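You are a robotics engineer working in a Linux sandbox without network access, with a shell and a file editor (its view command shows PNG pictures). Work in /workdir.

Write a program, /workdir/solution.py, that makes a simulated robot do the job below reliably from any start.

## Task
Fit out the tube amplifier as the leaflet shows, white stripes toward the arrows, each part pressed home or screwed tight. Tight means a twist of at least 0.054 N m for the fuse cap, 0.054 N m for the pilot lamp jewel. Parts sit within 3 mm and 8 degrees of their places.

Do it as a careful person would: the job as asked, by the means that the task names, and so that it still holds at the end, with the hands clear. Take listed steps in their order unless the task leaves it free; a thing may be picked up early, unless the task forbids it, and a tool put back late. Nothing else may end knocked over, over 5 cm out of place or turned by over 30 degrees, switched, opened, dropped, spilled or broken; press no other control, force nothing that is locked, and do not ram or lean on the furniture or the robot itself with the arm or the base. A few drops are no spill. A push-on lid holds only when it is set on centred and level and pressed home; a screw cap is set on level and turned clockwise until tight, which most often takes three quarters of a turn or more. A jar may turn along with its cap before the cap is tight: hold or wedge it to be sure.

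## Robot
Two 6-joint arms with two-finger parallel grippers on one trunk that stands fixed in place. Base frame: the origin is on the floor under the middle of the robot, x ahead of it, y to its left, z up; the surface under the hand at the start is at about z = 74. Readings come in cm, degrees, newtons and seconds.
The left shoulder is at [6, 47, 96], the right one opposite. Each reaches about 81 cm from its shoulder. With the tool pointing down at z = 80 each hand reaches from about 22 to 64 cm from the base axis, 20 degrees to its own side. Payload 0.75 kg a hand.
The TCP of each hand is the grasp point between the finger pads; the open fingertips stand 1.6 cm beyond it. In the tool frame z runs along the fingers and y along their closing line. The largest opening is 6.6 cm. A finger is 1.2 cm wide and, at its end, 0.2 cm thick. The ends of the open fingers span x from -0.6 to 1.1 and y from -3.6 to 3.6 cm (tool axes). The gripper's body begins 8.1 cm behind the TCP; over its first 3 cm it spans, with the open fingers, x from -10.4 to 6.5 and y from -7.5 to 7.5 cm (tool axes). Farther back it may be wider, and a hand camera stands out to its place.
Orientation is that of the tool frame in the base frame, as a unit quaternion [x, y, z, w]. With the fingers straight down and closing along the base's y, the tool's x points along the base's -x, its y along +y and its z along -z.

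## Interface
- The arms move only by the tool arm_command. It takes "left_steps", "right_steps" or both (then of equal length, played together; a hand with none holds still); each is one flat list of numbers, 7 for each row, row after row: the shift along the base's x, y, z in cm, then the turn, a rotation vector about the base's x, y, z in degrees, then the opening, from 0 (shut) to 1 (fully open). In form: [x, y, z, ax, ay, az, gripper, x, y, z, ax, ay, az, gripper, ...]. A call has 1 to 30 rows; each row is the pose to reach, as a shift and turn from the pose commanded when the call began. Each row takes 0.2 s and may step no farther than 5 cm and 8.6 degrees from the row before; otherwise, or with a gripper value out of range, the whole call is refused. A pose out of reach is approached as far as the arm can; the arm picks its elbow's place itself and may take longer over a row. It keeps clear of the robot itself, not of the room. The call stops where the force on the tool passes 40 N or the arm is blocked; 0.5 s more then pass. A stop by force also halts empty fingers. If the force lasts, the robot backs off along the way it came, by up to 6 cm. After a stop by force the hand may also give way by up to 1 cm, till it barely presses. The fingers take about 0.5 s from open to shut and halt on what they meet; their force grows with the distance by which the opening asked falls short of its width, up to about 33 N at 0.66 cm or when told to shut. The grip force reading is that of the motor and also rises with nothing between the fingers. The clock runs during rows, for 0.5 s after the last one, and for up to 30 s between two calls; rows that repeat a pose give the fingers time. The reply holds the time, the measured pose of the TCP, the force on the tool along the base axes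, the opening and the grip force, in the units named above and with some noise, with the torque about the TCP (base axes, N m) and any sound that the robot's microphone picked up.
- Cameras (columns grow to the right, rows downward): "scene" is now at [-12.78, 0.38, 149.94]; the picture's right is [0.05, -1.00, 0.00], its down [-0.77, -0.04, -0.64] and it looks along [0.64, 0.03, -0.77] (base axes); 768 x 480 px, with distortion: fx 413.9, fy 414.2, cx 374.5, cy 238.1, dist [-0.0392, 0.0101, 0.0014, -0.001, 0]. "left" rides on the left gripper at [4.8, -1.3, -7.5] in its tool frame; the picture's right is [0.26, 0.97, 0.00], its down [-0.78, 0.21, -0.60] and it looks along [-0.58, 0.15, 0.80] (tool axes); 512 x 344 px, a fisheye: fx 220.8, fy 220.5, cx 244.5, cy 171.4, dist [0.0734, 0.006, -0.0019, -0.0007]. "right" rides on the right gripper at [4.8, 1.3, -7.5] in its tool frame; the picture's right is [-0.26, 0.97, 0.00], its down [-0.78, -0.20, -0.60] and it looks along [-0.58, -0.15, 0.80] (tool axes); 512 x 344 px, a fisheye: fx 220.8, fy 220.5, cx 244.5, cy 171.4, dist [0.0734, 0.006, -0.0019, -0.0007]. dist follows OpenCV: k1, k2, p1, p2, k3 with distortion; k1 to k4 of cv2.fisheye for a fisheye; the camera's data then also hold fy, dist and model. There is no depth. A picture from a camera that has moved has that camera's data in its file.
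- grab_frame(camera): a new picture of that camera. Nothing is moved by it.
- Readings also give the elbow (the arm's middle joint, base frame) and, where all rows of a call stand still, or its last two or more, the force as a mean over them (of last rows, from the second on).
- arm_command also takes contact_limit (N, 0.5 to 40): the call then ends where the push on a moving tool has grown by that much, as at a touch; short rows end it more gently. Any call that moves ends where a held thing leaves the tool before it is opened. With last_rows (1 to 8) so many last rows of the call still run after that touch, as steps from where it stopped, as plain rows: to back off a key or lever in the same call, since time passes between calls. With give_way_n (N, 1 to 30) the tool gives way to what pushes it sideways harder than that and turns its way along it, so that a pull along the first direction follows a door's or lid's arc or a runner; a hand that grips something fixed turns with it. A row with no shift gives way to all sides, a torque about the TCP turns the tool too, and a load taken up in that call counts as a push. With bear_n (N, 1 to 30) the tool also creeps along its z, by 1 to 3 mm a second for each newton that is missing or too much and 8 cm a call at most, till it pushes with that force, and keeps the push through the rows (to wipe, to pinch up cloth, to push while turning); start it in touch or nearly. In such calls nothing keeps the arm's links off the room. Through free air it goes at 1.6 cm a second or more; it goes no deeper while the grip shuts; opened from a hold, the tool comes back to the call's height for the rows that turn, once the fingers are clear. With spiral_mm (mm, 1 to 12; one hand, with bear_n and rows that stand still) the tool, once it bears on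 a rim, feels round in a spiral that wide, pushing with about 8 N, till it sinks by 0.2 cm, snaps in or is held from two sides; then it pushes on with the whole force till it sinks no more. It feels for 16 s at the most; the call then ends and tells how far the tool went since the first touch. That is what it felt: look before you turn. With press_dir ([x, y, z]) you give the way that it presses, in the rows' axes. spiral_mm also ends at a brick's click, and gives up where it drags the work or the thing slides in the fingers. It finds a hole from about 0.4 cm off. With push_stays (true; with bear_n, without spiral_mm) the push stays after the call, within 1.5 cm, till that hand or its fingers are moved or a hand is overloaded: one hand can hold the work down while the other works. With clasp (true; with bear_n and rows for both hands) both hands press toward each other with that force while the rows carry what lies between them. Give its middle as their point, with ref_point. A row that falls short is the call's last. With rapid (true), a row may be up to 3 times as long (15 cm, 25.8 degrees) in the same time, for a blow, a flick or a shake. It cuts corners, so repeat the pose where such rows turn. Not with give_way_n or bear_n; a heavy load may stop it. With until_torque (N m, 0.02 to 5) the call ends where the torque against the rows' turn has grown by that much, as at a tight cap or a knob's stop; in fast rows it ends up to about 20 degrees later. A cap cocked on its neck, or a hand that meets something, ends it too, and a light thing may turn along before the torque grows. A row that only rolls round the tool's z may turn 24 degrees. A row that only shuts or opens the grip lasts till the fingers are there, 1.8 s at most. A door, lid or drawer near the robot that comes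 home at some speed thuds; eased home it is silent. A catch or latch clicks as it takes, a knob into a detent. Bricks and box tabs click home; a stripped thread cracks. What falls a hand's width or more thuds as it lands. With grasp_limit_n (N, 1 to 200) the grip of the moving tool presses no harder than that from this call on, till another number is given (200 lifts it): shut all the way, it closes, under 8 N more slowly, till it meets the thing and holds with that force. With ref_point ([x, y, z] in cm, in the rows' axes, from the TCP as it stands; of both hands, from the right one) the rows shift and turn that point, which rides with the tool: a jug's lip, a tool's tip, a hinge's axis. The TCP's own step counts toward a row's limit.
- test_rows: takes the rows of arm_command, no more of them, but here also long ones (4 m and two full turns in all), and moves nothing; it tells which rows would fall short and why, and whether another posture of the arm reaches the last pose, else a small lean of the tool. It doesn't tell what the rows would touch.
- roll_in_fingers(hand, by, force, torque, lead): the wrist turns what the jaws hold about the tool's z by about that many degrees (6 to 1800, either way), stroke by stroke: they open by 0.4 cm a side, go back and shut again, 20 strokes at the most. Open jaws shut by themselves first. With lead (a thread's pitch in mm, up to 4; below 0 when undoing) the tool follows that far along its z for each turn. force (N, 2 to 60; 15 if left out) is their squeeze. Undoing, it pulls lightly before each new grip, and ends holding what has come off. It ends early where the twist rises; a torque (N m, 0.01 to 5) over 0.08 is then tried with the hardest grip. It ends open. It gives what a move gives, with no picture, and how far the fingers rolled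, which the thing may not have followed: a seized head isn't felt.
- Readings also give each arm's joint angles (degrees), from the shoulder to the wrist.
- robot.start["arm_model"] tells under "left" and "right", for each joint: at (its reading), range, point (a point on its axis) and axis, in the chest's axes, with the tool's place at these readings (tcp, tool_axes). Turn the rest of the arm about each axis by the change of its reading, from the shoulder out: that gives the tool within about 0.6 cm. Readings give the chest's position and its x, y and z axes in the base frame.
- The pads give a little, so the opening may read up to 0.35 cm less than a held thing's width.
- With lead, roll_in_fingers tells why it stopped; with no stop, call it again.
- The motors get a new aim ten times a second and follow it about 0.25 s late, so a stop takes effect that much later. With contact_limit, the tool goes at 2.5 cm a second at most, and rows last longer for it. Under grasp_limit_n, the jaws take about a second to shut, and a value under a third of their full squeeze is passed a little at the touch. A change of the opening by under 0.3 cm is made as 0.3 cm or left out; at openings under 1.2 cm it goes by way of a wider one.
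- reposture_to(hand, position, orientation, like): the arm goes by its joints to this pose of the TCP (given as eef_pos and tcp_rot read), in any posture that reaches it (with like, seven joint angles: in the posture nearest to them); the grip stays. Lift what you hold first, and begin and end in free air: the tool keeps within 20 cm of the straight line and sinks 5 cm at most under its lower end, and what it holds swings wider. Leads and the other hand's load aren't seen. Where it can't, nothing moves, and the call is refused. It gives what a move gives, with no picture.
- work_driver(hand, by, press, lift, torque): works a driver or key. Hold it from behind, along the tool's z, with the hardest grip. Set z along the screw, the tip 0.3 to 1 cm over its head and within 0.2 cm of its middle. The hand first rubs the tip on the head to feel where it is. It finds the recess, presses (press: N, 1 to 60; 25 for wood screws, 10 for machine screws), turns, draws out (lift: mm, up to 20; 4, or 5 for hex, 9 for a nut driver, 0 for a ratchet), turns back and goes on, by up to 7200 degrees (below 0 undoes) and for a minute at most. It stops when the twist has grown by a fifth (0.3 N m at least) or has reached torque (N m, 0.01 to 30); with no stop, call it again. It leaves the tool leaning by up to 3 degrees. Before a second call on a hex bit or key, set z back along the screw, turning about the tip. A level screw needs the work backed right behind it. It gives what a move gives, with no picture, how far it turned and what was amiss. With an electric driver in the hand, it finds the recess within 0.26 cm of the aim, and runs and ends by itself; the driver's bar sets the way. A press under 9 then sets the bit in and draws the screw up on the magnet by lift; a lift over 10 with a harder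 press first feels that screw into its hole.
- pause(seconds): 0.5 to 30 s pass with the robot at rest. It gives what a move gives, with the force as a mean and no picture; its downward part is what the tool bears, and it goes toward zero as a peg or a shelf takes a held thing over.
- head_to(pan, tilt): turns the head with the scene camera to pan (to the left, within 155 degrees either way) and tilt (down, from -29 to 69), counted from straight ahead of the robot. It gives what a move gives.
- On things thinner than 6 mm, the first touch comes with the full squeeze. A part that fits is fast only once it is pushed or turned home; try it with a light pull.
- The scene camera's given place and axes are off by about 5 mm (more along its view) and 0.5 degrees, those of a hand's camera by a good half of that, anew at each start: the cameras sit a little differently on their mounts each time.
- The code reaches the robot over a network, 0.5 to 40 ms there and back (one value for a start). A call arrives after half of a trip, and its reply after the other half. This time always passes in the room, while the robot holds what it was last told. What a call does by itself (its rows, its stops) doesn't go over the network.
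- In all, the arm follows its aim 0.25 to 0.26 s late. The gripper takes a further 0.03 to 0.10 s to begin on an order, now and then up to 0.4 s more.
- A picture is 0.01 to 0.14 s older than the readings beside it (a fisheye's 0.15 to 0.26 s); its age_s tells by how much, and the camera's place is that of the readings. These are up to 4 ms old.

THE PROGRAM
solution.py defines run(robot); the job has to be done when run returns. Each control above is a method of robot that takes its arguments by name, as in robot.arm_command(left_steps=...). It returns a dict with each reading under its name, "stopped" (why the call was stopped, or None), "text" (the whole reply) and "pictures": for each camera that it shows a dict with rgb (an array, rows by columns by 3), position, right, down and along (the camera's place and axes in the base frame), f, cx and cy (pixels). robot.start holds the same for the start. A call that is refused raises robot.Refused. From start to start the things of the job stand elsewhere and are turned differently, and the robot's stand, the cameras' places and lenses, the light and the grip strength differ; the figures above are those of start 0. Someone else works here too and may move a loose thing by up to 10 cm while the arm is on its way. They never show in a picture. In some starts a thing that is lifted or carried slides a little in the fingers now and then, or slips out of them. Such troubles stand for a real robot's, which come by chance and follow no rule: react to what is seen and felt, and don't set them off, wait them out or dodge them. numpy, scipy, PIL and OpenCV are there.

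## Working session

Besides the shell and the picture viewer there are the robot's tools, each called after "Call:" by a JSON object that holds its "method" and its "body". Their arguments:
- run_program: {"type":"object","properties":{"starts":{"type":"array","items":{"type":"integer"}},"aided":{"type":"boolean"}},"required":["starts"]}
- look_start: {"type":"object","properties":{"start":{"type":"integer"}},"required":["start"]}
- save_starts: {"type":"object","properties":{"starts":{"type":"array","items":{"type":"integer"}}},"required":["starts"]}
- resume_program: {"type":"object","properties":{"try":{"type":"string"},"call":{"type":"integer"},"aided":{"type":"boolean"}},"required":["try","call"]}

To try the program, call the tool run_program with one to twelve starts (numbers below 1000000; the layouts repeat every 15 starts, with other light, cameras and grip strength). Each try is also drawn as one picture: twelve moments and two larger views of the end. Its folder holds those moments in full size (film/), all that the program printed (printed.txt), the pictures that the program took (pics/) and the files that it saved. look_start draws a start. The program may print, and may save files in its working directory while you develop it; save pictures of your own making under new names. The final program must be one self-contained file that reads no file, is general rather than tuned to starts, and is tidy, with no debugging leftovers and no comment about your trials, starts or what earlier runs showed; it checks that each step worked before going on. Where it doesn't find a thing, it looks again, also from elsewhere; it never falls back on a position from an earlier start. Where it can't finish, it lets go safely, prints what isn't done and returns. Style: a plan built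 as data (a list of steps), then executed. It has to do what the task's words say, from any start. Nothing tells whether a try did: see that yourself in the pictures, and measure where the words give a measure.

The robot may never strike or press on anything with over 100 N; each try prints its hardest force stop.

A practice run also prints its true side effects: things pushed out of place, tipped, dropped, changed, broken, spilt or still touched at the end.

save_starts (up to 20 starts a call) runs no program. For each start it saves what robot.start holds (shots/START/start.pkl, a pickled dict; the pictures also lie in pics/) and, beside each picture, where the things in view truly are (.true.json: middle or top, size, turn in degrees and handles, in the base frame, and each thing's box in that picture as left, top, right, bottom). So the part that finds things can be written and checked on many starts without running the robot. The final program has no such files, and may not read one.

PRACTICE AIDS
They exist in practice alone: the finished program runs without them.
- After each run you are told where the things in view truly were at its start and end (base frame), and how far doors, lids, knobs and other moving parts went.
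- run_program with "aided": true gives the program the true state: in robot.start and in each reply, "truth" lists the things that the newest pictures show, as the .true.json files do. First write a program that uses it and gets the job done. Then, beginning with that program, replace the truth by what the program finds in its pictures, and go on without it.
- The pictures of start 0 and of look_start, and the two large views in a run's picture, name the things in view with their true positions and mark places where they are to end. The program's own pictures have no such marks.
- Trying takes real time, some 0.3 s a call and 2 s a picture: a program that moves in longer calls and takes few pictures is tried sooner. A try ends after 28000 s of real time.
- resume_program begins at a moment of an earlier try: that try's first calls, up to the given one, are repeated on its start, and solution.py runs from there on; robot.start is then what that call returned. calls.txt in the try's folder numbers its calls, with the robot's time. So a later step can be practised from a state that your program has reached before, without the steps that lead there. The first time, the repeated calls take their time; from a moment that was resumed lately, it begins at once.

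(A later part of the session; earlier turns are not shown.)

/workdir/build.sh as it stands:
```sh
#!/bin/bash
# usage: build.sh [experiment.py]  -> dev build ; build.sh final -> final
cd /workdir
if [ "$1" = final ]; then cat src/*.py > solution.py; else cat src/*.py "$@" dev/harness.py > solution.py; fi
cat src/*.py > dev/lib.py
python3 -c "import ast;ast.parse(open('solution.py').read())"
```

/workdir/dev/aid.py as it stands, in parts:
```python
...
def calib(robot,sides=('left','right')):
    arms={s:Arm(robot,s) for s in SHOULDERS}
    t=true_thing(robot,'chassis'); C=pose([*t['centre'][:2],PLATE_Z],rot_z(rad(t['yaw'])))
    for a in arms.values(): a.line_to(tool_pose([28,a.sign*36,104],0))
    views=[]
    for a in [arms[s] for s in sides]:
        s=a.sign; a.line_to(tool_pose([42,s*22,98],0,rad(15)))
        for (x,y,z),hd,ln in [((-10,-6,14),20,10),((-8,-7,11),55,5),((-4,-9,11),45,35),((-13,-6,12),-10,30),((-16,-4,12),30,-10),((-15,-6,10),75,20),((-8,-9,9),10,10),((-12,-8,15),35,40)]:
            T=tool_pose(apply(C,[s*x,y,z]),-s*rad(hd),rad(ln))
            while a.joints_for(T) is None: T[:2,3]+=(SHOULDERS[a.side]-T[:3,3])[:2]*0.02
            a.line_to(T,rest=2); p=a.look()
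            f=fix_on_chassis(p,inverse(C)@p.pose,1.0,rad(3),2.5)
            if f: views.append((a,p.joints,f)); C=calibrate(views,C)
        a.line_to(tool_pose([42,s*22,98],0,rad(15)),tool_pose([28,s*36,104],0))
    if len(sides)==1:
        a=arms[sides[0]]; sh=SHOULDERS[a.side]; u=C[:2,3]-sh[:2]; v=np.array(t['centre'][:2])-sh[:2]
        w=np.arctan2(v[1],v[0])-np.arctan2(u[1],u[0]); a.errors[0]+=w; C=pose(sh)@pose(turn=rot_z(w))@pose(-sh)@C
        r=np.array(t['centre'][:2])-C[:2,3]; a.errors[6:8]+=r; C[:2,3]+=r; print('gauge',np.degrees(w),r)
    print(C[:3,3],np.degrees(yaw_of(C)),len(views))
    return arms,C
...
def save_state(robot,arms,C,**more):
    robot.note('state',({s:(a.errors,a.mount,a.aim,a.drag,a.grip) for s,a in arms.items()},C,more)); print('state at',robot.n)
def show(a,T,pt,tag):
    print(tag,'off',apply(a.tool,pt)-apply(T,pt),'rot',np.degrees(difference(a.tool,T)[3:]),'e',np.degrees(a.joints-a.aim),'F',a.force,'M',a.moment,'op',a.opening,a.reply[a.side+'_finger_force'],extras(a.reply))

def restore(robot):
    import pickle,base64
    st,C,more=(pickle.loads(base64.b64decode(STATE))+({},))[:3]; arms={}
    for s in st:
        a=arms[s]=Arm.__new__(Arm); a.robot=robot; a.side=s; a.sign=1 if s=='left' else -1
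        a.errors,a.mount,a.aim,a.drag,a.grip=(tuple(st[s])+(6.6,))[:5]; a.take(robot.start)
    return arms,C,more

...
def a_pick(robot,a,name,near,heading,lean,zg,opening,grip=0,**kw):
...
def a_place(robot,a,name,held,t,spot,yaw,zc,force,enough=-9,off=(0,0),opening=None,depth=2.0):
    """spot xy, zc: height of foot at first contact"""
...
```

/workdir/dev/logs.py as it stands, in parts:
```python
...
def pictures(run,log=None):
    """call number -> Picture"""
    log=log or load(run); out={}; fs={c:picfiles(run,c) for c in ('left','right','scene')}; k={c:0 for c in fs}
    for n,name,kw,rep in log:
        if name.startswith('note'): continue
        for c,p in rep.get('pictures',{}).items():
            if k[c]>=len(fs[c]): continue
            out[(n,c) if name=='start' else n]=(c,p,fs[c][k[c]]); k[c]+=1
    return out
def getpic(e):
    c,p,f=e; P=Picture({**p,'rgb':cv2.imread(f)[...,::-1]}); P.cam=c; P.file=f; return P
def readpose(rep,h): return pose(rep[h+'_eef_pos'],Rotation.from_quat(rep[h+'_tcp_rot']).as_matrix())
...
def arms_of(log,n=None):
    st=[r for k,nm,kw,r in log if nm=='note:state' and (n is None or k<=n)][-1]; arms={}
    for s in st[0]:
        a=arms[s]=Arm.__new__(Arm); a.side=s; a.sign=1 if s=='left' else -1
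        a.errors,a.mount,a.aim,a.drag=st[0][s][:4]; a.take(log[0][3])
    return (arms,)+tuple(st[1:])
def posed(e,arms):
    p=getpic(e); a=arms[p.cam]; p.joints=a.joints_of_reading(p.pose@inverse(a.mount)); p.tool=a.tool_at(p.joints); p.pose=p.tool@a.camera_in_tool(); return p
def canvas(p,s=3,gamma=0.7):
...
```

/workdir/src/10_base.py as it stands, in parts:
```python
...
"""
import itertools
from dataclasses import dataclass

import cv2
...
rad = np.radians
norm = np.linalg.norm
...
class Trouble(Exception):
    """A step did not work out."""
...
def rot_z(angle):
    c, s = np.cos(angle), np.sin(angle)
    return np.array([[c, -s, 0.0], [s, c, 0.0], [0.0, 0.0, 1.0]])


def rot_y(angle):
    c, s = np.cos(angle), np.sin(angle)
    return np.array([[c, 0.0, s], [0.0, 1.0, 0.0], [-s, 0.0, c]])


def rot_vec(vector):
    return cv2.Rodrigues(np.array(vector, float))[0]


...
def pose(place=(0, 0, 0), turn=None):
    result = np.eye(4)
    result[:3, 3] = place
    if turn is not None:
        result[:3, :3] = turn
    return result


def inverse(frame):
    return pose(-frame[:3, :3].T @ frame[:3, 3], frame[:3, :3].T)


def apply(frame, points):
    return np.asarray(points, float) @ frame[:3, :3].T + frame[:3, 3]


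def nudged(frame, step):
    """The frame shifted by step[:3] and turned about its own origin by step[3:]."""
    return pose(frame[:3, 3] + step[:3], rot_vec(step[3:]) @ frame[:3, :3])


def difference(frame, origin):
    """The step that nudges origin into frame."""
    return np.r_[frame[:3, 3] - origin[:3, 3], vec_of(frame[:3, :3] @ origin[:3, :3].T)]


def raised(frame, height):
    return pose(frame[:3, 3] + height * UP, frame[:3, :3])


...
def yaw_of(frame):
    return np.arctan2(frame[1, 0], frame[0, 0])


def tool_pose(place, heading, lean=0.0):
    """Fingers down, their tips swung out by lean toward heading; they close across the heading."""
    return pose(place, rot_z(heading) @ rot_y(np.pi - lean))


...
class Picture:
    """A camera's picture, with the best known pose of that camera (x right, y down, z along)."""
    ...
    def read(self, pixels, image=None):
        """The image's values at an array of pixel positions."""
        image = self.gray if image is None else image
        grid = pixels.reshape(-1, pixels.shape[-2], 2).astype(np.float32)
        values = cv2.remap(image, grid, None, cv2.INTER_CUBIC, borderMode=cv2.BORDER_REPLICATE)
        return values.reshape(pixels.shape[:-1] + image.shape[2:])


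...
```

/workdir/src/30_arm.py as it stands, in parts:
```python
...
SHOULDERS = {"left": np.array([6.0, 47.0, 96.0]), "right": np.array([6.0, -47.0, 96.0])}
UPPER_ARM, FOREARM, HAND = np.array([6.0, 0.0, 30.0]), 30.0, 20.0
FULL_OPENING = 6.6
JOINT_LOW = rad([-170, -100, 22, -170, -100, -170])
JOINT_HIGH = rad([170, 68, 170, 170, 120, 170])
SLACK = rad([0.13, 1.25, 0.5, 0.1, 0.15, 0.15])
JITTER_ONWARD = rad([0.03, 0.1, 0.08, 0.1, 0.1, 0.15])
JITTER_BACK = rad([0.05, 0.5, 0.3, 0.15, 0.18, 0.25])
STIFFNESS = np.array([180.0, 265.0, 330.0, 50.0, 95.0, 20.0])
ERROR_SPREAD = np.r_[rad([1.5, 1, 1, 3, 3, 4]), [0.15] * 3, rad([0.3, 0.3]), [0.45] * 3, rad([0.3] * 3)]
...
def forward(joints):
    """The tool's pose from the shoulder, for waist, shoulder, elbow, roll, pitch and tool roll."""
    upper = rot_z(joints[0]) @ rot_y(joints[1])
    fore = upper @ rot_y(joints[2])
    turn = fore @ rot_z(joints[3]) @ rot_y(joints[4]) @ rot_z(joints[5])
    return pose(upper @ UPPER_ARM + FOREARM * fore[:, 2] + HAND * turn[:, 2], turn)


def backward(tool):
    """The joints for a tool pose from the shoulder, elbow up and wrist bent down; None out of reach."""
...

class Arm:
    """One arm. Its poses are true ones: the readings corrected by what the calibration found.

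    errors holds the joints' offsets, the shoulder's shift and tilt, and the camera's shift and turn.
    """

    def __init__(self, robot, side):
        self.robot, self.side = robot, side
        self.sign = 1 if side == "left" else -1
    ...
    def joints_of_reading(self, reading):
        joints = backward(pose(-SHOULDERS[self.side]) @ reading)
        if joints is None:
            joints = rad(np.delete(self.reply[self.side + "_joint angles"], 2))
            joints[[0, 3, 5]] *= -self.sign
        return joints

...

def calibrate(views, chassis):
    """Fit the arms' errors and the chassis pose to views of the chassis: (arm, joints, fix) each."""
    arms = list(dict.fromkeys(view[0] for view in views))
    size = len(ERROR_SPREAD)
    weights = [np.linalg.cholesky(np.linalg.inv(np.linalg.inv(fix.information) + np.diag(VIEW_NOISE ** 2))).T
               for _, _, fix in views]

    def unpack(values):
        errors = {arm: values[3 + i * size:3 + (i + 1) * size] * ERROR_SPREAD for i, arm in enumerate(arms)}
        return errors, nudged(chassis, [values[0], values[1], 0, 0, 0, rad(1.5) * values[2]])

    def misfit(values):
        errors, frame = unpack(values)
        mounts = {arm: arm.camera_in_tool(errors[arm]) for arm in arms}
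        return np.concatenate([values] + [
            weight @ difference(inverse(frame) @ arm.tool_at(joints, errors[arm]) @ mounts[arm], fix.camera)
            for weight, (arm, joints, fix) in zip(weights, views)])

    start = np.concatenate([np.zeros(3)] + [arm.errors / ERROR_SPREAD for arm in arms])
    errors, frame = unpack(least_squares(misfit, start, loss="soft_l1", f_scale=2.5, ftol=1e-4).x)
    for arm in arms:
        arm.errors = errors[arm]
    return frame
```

```bash
cd /workdir
python3 - <<'E'
s=open('src/30_arm.py').read()
head=s[:s.index("class Arm:")]
cal=s[s.index("def calibrate("):]
head=head.replace("SLACK = rad([0.13, 1.25, 0.5, 0.1, 0.15, 0.15])\n","")
head=head.replace("JITTER_ONWARD = rad([0.03, 0.1, 0.08, 0.1, 0.1, 0.15])\nJITTER_BACK = rad([0.05, 0.5, 0.3, 0.15, 0.18, 0.25])","JITTER_ONWARD = rad([0.04, 0.08, 0.15, 0.14, 0.14, 0.2])\nJITTER_BACK = rad([0.06, 0.25, 0.27, 0.18, 0.18, 0.25])")
body='''def lead(joints, way):
    """How far the aims have to lead joints that move this way (+1, -1, or 0 to rest): sag and friction."""
    upper = rot_y(joints[1])
    fore = upper @ rot_y(joints[2])
    on_elbow = 0.65 * fore[0, 2] + 0.25 * (fore @ rot_z(joints[3]) @ rot_y(joints[4]))[0, 2]
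    on_shoulder = on_elbow + (upper @ UPPER_ARM)[0] / FOREARM
    sag = np.array([0, 0.03 + 1.07 * on_shoulder, 0.73 * on_elbow - 0.13, 0, 0.07, 0])
    friction = np.array([0.13, 0.38 + 0.59 * on_shoulder, 0.25 + 0.25 * on_elbow, 0.13, 0.19, 0.15])
    return rad(way * friction - sag)


class Arm:
    """One arm. Its poses are true ones: the readings corrected by what the calibration found.

    errors holds the joints' offsets, the shoulder's shift and tilt, and the camera's shift and turn.
    aim holds the joints that are commanded, way the direction in which each was driven last.
    """

    def __init__(self, robot, side):
        self.robot, self.side = robot, side
        self.sign = 1 if side == "left" else -1
        self.errors = np.zeros(len(ERROR_SPREAD))
        self.sounds = []
        self.take(robot.start)
        self.aim, self.way, self.grip = self.joints.copy(), np.zeros(6), FULL_OPENING
        self.mount = inverse(self.read_pose) @ Picture(robot.start["pictures"][side]).pose

    def take(self, reply):
        """Keep this arm's readings from a reply."""
        self.reply = reply
        self.read_pose = pose(reply[self.side + "_eef_pos"],
                              Rotation.from_quat(reply[self.side + "_tcp_rot"]).as_matrix())
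        self.joints = backward(pose(-SHOULDERS[self.side]) @ self.read_pose)
        if self.joints is None:
            self.joints = rad(np.delete(reply[self.side + "_joint angles"], 2))
            self.joints[[0, 3, 5]] *= -self.sign
        self.opening = reply[self.side + "_opening"]
        self.force = np.array(reply[self.side + "_wrist_force"])
        self.sounds += re.findall(r"heard: (.*)", reply["text"])

    def shoulder(self, errors):
        return pose(SHOULDERS[self.side] + errors[6:9], rot_vec([*errors[9:11], 0]))

    def tool_at(self, joints, errors=None):
        errors = self.errors if errors is None else errors
        return self.shoulder(errors) @ forward(joints + errors[:6])

    def camera_in_tool(self, errors=None):
        return nudged(self.mount, (self.errors if errors is None else errors)[11:])

    @property
    def tool(self):
        return self.tool_at(self.joints)

    def joints_for(self, tool):
        """The joint readings at which the tool has this pose; None where it can't."""
        joints = backward(inverse(self.shoulder(self.errors)) @ tool)
        if joints is None:
            return None
        joints -= self.errors[:6]
        return joints if np.all((joints > JOINT_LOW) & (joints < JOINT_HIGH)) else None

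    def effect(self, point):
        """How a point that rides with the tool shifts and turns with each joint."""
        here = self.tool @ pose(point)
        return np.array([difference(self.tool_at(self.joints + 1e-4 * axis) @ pose(point), here) / 1e-4
                         for axis in np.eye(6)]).T

    def look(self):
        """A new picture of the hand's camera, posed by the arm's model."""
        picture = Picture(self.robot.grab_frame(camera=self.side)["pictures"][self.side])
        picture.joints, picture.tool, picture.opening = self.joints, self.tool, self.opening
        picture.pose = picture.tool @ self.camera_in_tool()
        return picture

    def swing_to(self, joints):
        """Go by the joints through free air. This also pins down which pose is commanded."""
        self.aim, self.way = joints + lead(joints, 0), np.zeros(6)
        tool, like = forward(self.aim), np.degrees(self.aim)
        like[[0, 3, 5]] *= -self.sign
        self.take(self.robot.reposture_to(
            hand=self.side, position=(tool[:3, 3] + SHOULDERS[self.side]).tolist(),
            orientation=Rotation.from_matrix(tool[:3, :3]).as_quat().tolist(), like=np.insert(like, 2, 0).tolist()))

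    def send(self, aims, rest=0, grip=None, pace=4.5, **options):
        """Drive through a list of joint aims, then rest for so many rows; False if that is cut short."""
        if grip is not None:
            self.grip = grip
        rows = []
        for start, aim in zip([self.aim, *aims], aims):
            for count in itertools.count(1):
                between = np.linspace(start, aim, count + 1)
                steps = np.array([difference(forward(b), forward(a)) for a, b in zip(between, between[1:])])
                if norm(steps[:, :3], axis=1).max() < pace and norm(steps[:, 3:], axis=1).max() < rad(8):
                    break
            rows += list(between[1:])
        rows += rows[-1:] * rest
        for first in range(0, len(rows), 30):
            origin, numbers = forward(self.aim), []
            for self.aim in rows[first:first + 30]:
                step = difference(forward(self.aim), origin)
                numbers += [*step[:3], *np.degrees(step[3:]), np.clip(self.grip / FULL_OPENING, 0, 1)]
            self.take(self.robot.arm_command(**{self.side + "_steps": [float(v) for v in numbers]}, **options))
            if self.reply["stopped"]:
                self.aim, self.way = self.joints.copy(), np.zeros(6)
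                return False
        return True

    def set_grip(self, opening, **options):
        return self.send([self.aim], 3, opening, **options)

    def relax(self):
        """Command the pose that the arm is in, so that it neither pushes nor creeps."""
        self.way = np.zeros(6)
        return self.send([self.joints + lead(self.joints, 0)], 1, pace=1.5)

    def line_to(self, *tools, pace=3.0, rest=1, grip=None):
        """Move the tool in straight lines through these poses, by about pace cm a row."""
        path, last = [], self.tool
        for tool in tools:
            step = difference(tool, last)
            count = int(max(norm(step[:3]) / pace, norm(step[3:]) / rad(min(6.5, 6 * pace)))) + 1
            path += [self.joints_for(nudged(last, step * (i + 1) / count)) for i in range(count)]
            last = tool
        if path[-1] is None:
            raise Trouble(f"the {self.side} arm can't reach there")
        path = [self.joints] + [joints for joints in path if joints is not None]
        aims = []
        for before, joints in zip(path, path[1:]):
            self.way = np.clip((joints - before) / rad(0.03), -1, 1)
            if not aims and pace < 1.5:
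                aims += [before + lead(before, 0.8 * self.way)] * 2
            aims.append(joints + lead(joints, self.way))
        return self.send(aims, rest, grip)

    def step_toward(self, tool, point, across, height):
        """One step that puts a point of the tool in place while as few joints as can be have to break loose."""
        weights = 1 / np.r_[across, across, height, rad([1.2] * 3)]
        wanted = difference(tool @ pose(point), self.tool @ pose(point)) * weights
        effect = self.effect(point) * weights[:, None]
        best = (np.inf, None)
        for chosen in itertools.product((False, True), repeat=6):
            chosen, change = np.array(chosen), np.zeros(6)
            if chosen.any():
                part = effect[:, chosen]
                change[chosen] = np.linalg.solve(part.T @ part + np.eye(chosen.sum()) / rad(3) ** 2, part.T @ wanted)
                jitter = norm(effect, axis=0) * np.where(change * self.way > 0, JITTER_ONWARD, JITTER_BACK)
                cost = np.sum((effect @ change - wanted) ** 2) + 0.7 * np.sum(jitter[chosen] ** 2)
                best = min(best, (cost, change), key=lambda entry: entry[0])
        change = best[1]
        onward, way = change * self.way >= 0, np.where(change == 0, self.way, np.sign(change))
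        onward &= (change == 0) | (abs(self.way) == 1)
        self.way = way
        return self.send([np.where(onward, self.aim, self.joints + lead(self.joints, way)) + change], 2)

    def settle(self, tool, point, across=0.07, height=0.35, tries=6):
        """Creep up on a tool pose till a point that rides with the tool is within the tolerances."""
        for attempt in range(tries):
            off = apply(self.tool, point) - apply(tool, point)
            if (norm(off[:2]) < across * (1 + 0.15 * attempt) and abs(off[2]) < height
                    and norm(difference(self.tool, tool)[3:]) < rad(1.8)):
                break
            self.step_toward(tool, point, across, height)

    def height_over(self, tool, point):
        return apply(self.tool, point)[2] - apply(tool, point)[2]

    def lower(self, tool, point, free, step=0.35):
        """Lower a point along the plumb line to its place, or till it is stopped; tells how high it is left.

        It is steered closely only while it is more than free over its place; below, what it meets may guide it.
        """
        stalls = 0
        height = self.height_over(tool, point)
        while height > 0.1 and stalls < 2:
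            drop = min(step, height)
            aside = apply(self.tool, point) - apply(raised(tool, height), point)
            aside *= min(1.0, 0.2 / (norm(aside) + 1e-9)) if height < free else 0.0
            if not self.step_toward(pose(aside) @ raised(tool, height - drop), point, 0.06, 0.1):
                stalls = 2
            before, height = height, self.height_over(tool, point)
            stalls = stalls + 1 if before - height < 0.3 * drop else 0
        return height

    def press(self, tool, point, force, enough=-9.0, step=5.0):
        """Push straight down, ever harder up to force (N) or till the point is only enough over its place."""
        upright, start = self.tool, self.height_over(tool, point)
        weights = 1 / np.r_[[0.05] * 3, rad([0.5] * 3)]
        effect = self.effect(point)
        follow = np.linalg.solve((effect.T * weights ** 2) @ effect + np.eye(6) / rad(4) ** 2, effect.T * weights ** 2)
        strain = -0.01 * effect[2] / STIFFNESS
        trim, heights = lead(self.joints, np.sign(np.round(-follow[:, 2], 3))), [start]
        for newtons in np.arange(step, force + 0.1, step):
            change = follow @ difference(raised(upright, heights[-1] - start) @ pose(point), self.tool @ pose(point))
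            trim += 0.6 * change * [1, 0, 0, 1, 1, 0]
            moved = self.send([self.joints + change + trim + newtons * strain], 2, pace=0.6)
            heights.append(self.height_over(tool, point))
            if not moved or heights[-1] < enough:
                break
        self.relax()
        return heights


'''
open('src/30_arm.py','w').write(head+body+cal)
s=open('src/10_base.py').read().replace("import itertools\n","import itertools\nimport re\n"); open('src/10_base.py','w').write(s)
s=open('dev/aid.py').read()
s=s.replace("for a in arms.values(): a.line_to(tool_pose([28,a.sign*36,104],0))","for a in arms.values(): a.swing_to(a.joints_for(tool_pose([28,a.sign*36,104],0)))")
s=s.replace("a.drag","a.way").replace("'M',a.moment,","").replace("a.take(robot.start)","a.sounds=[]; a.take(robot.start)")
open('dev/aid.py','w').write(s)
s=open('dev/logs.py').read().replace("a.drag","a.way").replace("a.take(log[0][3])","a.sounds=[]; a.take(log[0][3])")
s=s.replace("def posed(e,arms):\n    p=getpic(e); a=arms[p.cam]; p.joints=a.joints_of_reading(p.pose@inverse(a.mount));","def posed(e,arms):\n    p=getpic(e); a=arms[p.cam]; a.take(e[3]); p.joints=a.joints; p.opening=a.opening;")
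s=s.replace("""    for n,name,kw,rep in log:
        if name.startswith('note'): continue
""","""    if not log[0][3]['pictures']:
        for c in fs: k[c]=len(fs[c])-sum(c in r.get('pictures',{}) for n,nm,kw,r in log if not nm.startswith('note'))
    for n,name,kw,rep in log:
        if name.startswith('note'): continue
        if 'left_eef_pos' in rep: last=rep
""").replace("=(c,p,fs[c][k[c]])","=(c,p,fs[c][k[c]],last)").replace("c,p,f=e;","c,p,f=e[:3];")
open('dev/logs.py','w').write(s)
E
cat > dev/e10.py <<'E'
def run(robot):
    arms,C=calib(robot); L=arms['left']; R=arms['right']
    save_state(robot,arms,C)
    held,t=a_pick(robot,L,'preamp',np.array([51.3,30.0]),rad(-35),rad(15),79.4,3.6)
    a_place(robot,L,'preamp',held,t,np.array([45.05+.15,8.7,0]),yaw_of(C)-rad(t['yaw']),80.6,30,opening=3.6,depth=1)
    held,t=a_pick(robot,L,'shield',np.array([39.7,23.9]),rad(-35),rad(10),79.0,4.4)
    a_place(robot,L,'shield',held,t,np.array([45.05+.15,8.7,0]),0,85.5,30,opening=4.4,depth=6)
    held,t=a_pick(robot,L,'power',np.array([60.3,40.7]),rad(-5),rad(20),82.5,4.4)
    a_place(robot,L,'power',held,t,np.array([50.55+.15,11.6,0]),yaw_of(C)-rad(t['yaw']),81.2,35,opening=4.4,depth=1.6)
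    L.line_to(tool_pose([28,36,104],0))
    held,t=a_pick(robot,R,'glass fuse',np.array([53.6,-32.9]),rad(35),rad(15),77.3,2.2)
    a_place(robot,R,'glass fuse',held,t,np.array([45.4+.15,-8.6,0]),0,81.7,0,opening=2.2,depth=2.0)
    R.line_to(tool_pose([42,-24,86],0),grip=6.6); R.look()
    R.line_to(tool_pose([42,-30,84],rad(60),rad(20))); R.look()
    R.line_to(tool_pose([28,-36,104],0))
    L.line_to(tool_pose([37,42,86],0),grip=6.6); L.look()
    L.line_to(tool_pose([34,46,84],rad(-50),rad(20))); L.look()
    L.line_to(tool_pose([28,36,104],0))
    save_state(robot,arms,C)
E
./build.sh dev/aid.py dev/e10.py
```

```text
(no output)
```

Call:
{"method": "run_program", "body": {"starts": [4], "aided": true}}

```text
start 4: the program ran to its end; ended at 313 s after 246 calls; force stops 0; side effects: none; picture: runs/017_start4/film.png
truly, at the start (base frame, cm): amplifier chassis middle [49.8, -2.7, 80.1], turned -89.0 degrees; glass fuse middle [53.6, -32.9, 76.0], turned -83.0 degrees; power tube middle [66.0, 39.0, 80.2], turned -87.0 degrees; power tube middle [64.2, 32.8, 80.2], turned -142.0 degrees; power tube middle [62.4, 26.7, 80.2], turned -107.0 degrees; power tube middle [60.3, 40.7, 80.2], turned -52.0 degrees; rectifier tube middle [59.6, -35.6, 81.0], turned -108.0 degrees; plug-in capacitor middle [58.8, -28.9, 79.2], turned -53.0 degrees; plug-in capacitor middle [60.3, -41.8, 79.2], turned -133.0 degrees; preamp tube middle [58.5, 34.5, 78.3], turned -127.0 degrees; tube shield middle [39.7, 23.9, 77.1], turned -105.0 degrees; control knob middle [29.2, -13.6, 75.0], turned -65.0 degrees; preamp tube middle [56.7, 28.4, 78.3], turned -67.0 degrees; tube shield middle [34.6, 15.3, 77.1], turned -114.0 degrees; control knob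 middle [38.7, -25.6, 75.0], turned -102.0 degrees; preamp tube middle [51.3, 30.0, 78.3], turned -97.0 degrees
truly, at the end (base frame, cm): amplifier chassis middle [49.8, -2.7, 80.1], turned -89.0 degrees; power tube middle [66.1, 39.0, 80.2], turned -87.0 degrees; power tube middle [64.2, 32.9, 80.2], turned -142.0 degrees; power tube middle [62.4, 26.7, 80.2], turned -107.0 degrees; power tube middle [50.3, 11.8, 85.3], turned -87.0 degrees; rectifier tube middle [59.6, -35.6, 81.0], turned -109.0 degrees; plug-in capacitor middle [58.9, -28.8, 79.2], turned -54.0 degrees; plug-in capacitor middle [60.3, -41.8, 79.2], turned -134.0 degrees; preamp tube middle [58.5, 34.6, 78.3], turned -127.0 degrees; tube shield middle [45.0, 8.7, 82.8], turned -104.0 degrees; control knob middle [29.2, -13.6, 75.0], turned -65.0 degrees; preamp tube middle [56.6, 28.4, 78.3], turned -67.0 degrees; tube shield middle [34.6, 15.3, 77.1], turned -114.0 degrees; control knob middle [38.7, -25.6, 75.0], turned -102.0 degrees; tube shield middle [32.2, 26.9, 77.1], turned -117.0 degrees; control knob middle [40.9, -33.3, 75.0], turned -108.0 degrees
.0 tilt 1 foot_top_z [77.0, 83.3] [39.86 23.95 76.95]
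  hover centre [45.2, 8.7, 89.8] yaw -105.0 tilt 0 foot_top_z [86.7, 93.0] model [45.19  8.65 86.65] spot [45.2  8.7  0. ]
  lowered off [ 0.14 -0.2   0.25] rot [-1.62 -1.23 -0.05] e [ 0.19 -0.21  0.44  0.08  0.36  0.29] F [-4.   4.9  8.4] op 2.71 33.2 
    centre [45.0, 8.7, 82.9] yaw -105.0 tilt 1 foot_top_z [79.7, 86.1]
   [143] heard: snap
  press [-5.75 -5.78 -5.8  -5.8  -5.91 -5.93 -6.4 ]
  pressed off [-0.05 -0.04 -0.43] rot [-1.39 -0.8   0.05] e [ 0.02  1.53  0.4  -0.12 -0.05  0.08] F [ 1.9 -2.  -3.7] op 2.71 33.0 
    centre [45.0, 8.7, 82.8] yaw -104.0 tilt 0 foot_top_z [79.6, 85.9]
  END centre [45.0, 8.7, 82.8] yaw -104.0 tilt 0 foot_top_z [79.6, 85.9]
PICK power tube [3.3, 3.3, 10.9] centre [60.3, 40.7, 80.2] yaw -52.0 tilt 0 foot_top_z [74.8, 85.7]
 closed off [-0.07  0.03 -0.13] rot [0.27 0.54 0.31] e [ 0.02  0.57  0.11  0.24  0.42 -0.17] F [-4.7  0.3  3.9] op 2.9 32.6 
  lifted centre [60.4, 41.0, 83.2] yaw -51.0 tilt 1 foot_top_z [77.7, 88.6] [60.46 40.68 77.7 ]
  hover centre [50.8, 11.5, 87.5] yaw -89.0 tilt 0 foot_top_z [82.1, 93.0] model [50.75 11.59 82.19] spot [50.7 11.6  0. ]
  lowered off [ 0.01 -0.01  0.42] rot [-1.63 -2.22  0.5 ] e [ 0.03  1.79 -0.4   0.19  0.69 -0.16] F [12.2 -8.4  3.8] op 2.9 33.6 
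    centre [50.3, 11.8, 85.4] yaw -87.0 tilt 1 foot_top_z [79.9, 90.9]
   [193] heard: snap
  press [-1.18 -1.19 -1.2  -1.3  -1.28 -1.28 -1.28 -1.27]
  pressed off [ 0.07 -0.1   0.31] rot [-1.74 -2.42  0.59] e [-0.03  1.56  0.33 -0.09  0.03 -0.13] F [-5.   3.9 -5.9] op 2.9 32.4 
    centre [50.3, 11.8, 85.3] yaw -87.0 tilt 0 foot_top_z [79.8, 90.7]
  END centre [50.3, 11.8, 85.3] yaw -87.0 tilt 0 foot_top_z [79.8, 90.7]
PICK glass fuse [0.6, 0.6, 3.2] centre [53.6, -32.9, 76.0] yaw -83.0 tilt 0 foot_top_z [74.4, 77.6]
 closed off [-0.02 -0.07 -0.17] rot [-0.01  0.    0.28] e [-0.04  0.41  0.15 -0.2   0.22 -0.26] F [-3.1 -1.1  4.2] op 0.48 33.0 
  lifted centre [53.5, -32.9, 79.1] yaw -83.0 tilt 1 foot_top_z [77.5, 80.7] [ 53.72 -32.94  77.44]
  hover centre [45.1, -8.5, 84.2] yaw -83.0 tilt 1 foot_top_z [82.6, 85.8] model [45.48 -8.57 82.6 ] spot [45.55 -8.6   0.  ]
  lowered off [0.08 0.09 1.95] rot [-0.07 -0.53 -0.25] e [ 0.04 -0.63  0.49 -0.17  0.59  0.25] F [-13.6 -13.7  12.4] op 0.48 32.7 
    centre [45.4, -8.6, 83.3] yaw -82.0 tilt 1 foot_top_z [81.6, 84.9]
  END centre [45.3, -8.7, 81.2] yaw -78.0 tilt 0 foot_top_z [79.6, 82.8]
state at 246
real time 271, cpu 6, calls 246
```

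```bash
cd /workdir; cut -c1-250 runs/017*/printed.txt | head -30
```

```text
[49.93 -3.04 79.6 ] -89.2305908870034 16
state at 38
PICK preamp tube [2.1, 2.1, 5.6] centre [51.3, 30.0, 78.3] yaw -97.0 tilt 0 foot_top_z [75.5, 81.1]
 closed off [ 0.04  0.04 -0.15] rot [-0.06 -1.15  0.2 ] e [ 0.08  0.62 -0.    0.05 -0.04 -0.01] F [1.6 0.6 3.8] op 1.96 32.8 
  lifted centre [51.3, 30.1, 81.2] yaw -97.0 tilt 0 foot_top_z [78.4, 84.0] [51.45 30.03 78.4 ]
  hover centre [45.3, 8.8, 84.2] yaw -89.0 tilt 0 foot_top_z [81.4, 87.0] model [45.21  8.7  81.4 ] spot [45.2  8.7  0. ]
  lowered off [-0.   -0.06  0.47] rot [-2.56 -2.16 -0.34] e [-0.06 -0.13 -0.06 -0.12  0.32  0.09] F [-4.9  5.2  7.1] op 1.96 32.9 
    centre [44.9, 8.8, 82.8] yaw -89.0 tilt 3 foot_top_z [80.0, 85.7]
   [84] heard: snap
  press [-0.53 -0.54 -0.57 -0.58 -0.65 -0.66 -0.66]
  pressed off [ 0.07 -0.14  0.33] rot [-2.83 -2.43  0.09] e [-0.03  1.5   0.33 -0.07  0.01 -0.25] F [ 3.3 -4.4 -2.2] op 1.96 33.4 
    centre [45.0, 8.8, 82.7] yaw -89.0 tilt 0 foot_top_z [79.9, 85.5]
  END centre [45.0, 8.7, 82.7] yaw -89.0 tilt 0 foot_top_z [79.9, 85.5]
PICK tube shield [2.7, 2.8, 6.3] centre [39.7, 23.9, 77.1] yaw -105.0 tilt 0 foot_top_z [74.0, 80.3]
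 closed off [ 0.04 -0.   -0.05] rot [ 0.59 -0.39 -0.14] e [-0.15  0.43  0.11  0.17 -0.07 -0.41] F [-2.4  2.   5.3] op 2.71 32.9 
  lifted centre [39.7, 24.0, 80.1] yaw -105.0 tilt 1 foot_top_z [77.0, 83.3] [39.86 23.95 76.95]
  hover centre [45.2, 8.7, 89.8] yaw -105.0 tilt 0 foot_top_z [86.7, 93.0] model [45.19  8.65 86.65] spot [45.2  8.7  0. ]
  lowered off [ 0.14 -0.2   0.25] rot [-1.62 -1.23 -0.05] e [ 0.19 -0.21  0.44  0.08  0.36  0.29] F [-4.   4.9  8.4] op 2.71 33.2 
    centre [45.0, 8.7, 82.9] yaw -105.0 tilt 1 foot_top_z [79.7, 86.1]
   [143] heard: snap
  press [-5.75 -5.78 -5.8  -5.8  -5.91 -5.93 -6.4 ]
  pressed off [-0.05 -0.04 -0.43] rot [-1.39 -0.8   0.05] e [ 0.02  1.53  0.4  -0.12 -0.05  0.08] F [ 1.9 -2.  -3.7] op 2.71 33.0 
    centre [45.0, 8.7, 82.8] yaw -104.0 tilt 0 foot_top_z [79.6, 85.9]
  END centre [45.0, 8.7, 82.8] yaw -104.0 tilt 0 foot_top_z [79.6, 85.9]
PICK power tube [3.3, 3.3, 10.9] centre [60.3, 40.7, 80.2] yaw -52.0 tilt 0 foot_top_z [74.8, 85.7]
 closed off [-0.07  0.03 -0.13] rot [0.27 0.54 0.31] e [ 0.02  0.57  0.11  0.24  0.42 -0.17] F [-4.7  0.3  3.9] op 2.9 32.6 
  lifted centre [60.4, 41.0, 83.2] yaw -51.0 tilt 1 foot_top_z [77.7, 88.6] [60.46 40.68 77.7 ]
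  hover centre [50.8, 11.5, 87.5] yaw -89.0 tilt 0 foot_top_z [82.1, 93.0] model [50.75 11.59 82.19] spot [50.7 11.6  0. ]
  lowered off [ 0.01 -0.01  0.42] rot [-1.63 -2.22  0.5 ] e [ 0.03  1.79 -0.4   0.19  0.69 -0.16] F [12.2 -8.4  3.8] op 2.9 33.6 
    centre [50.3, 11.8, 85.4] yaw -87.0 tilt 1 foot_top_z [79.9, 90.9]
```

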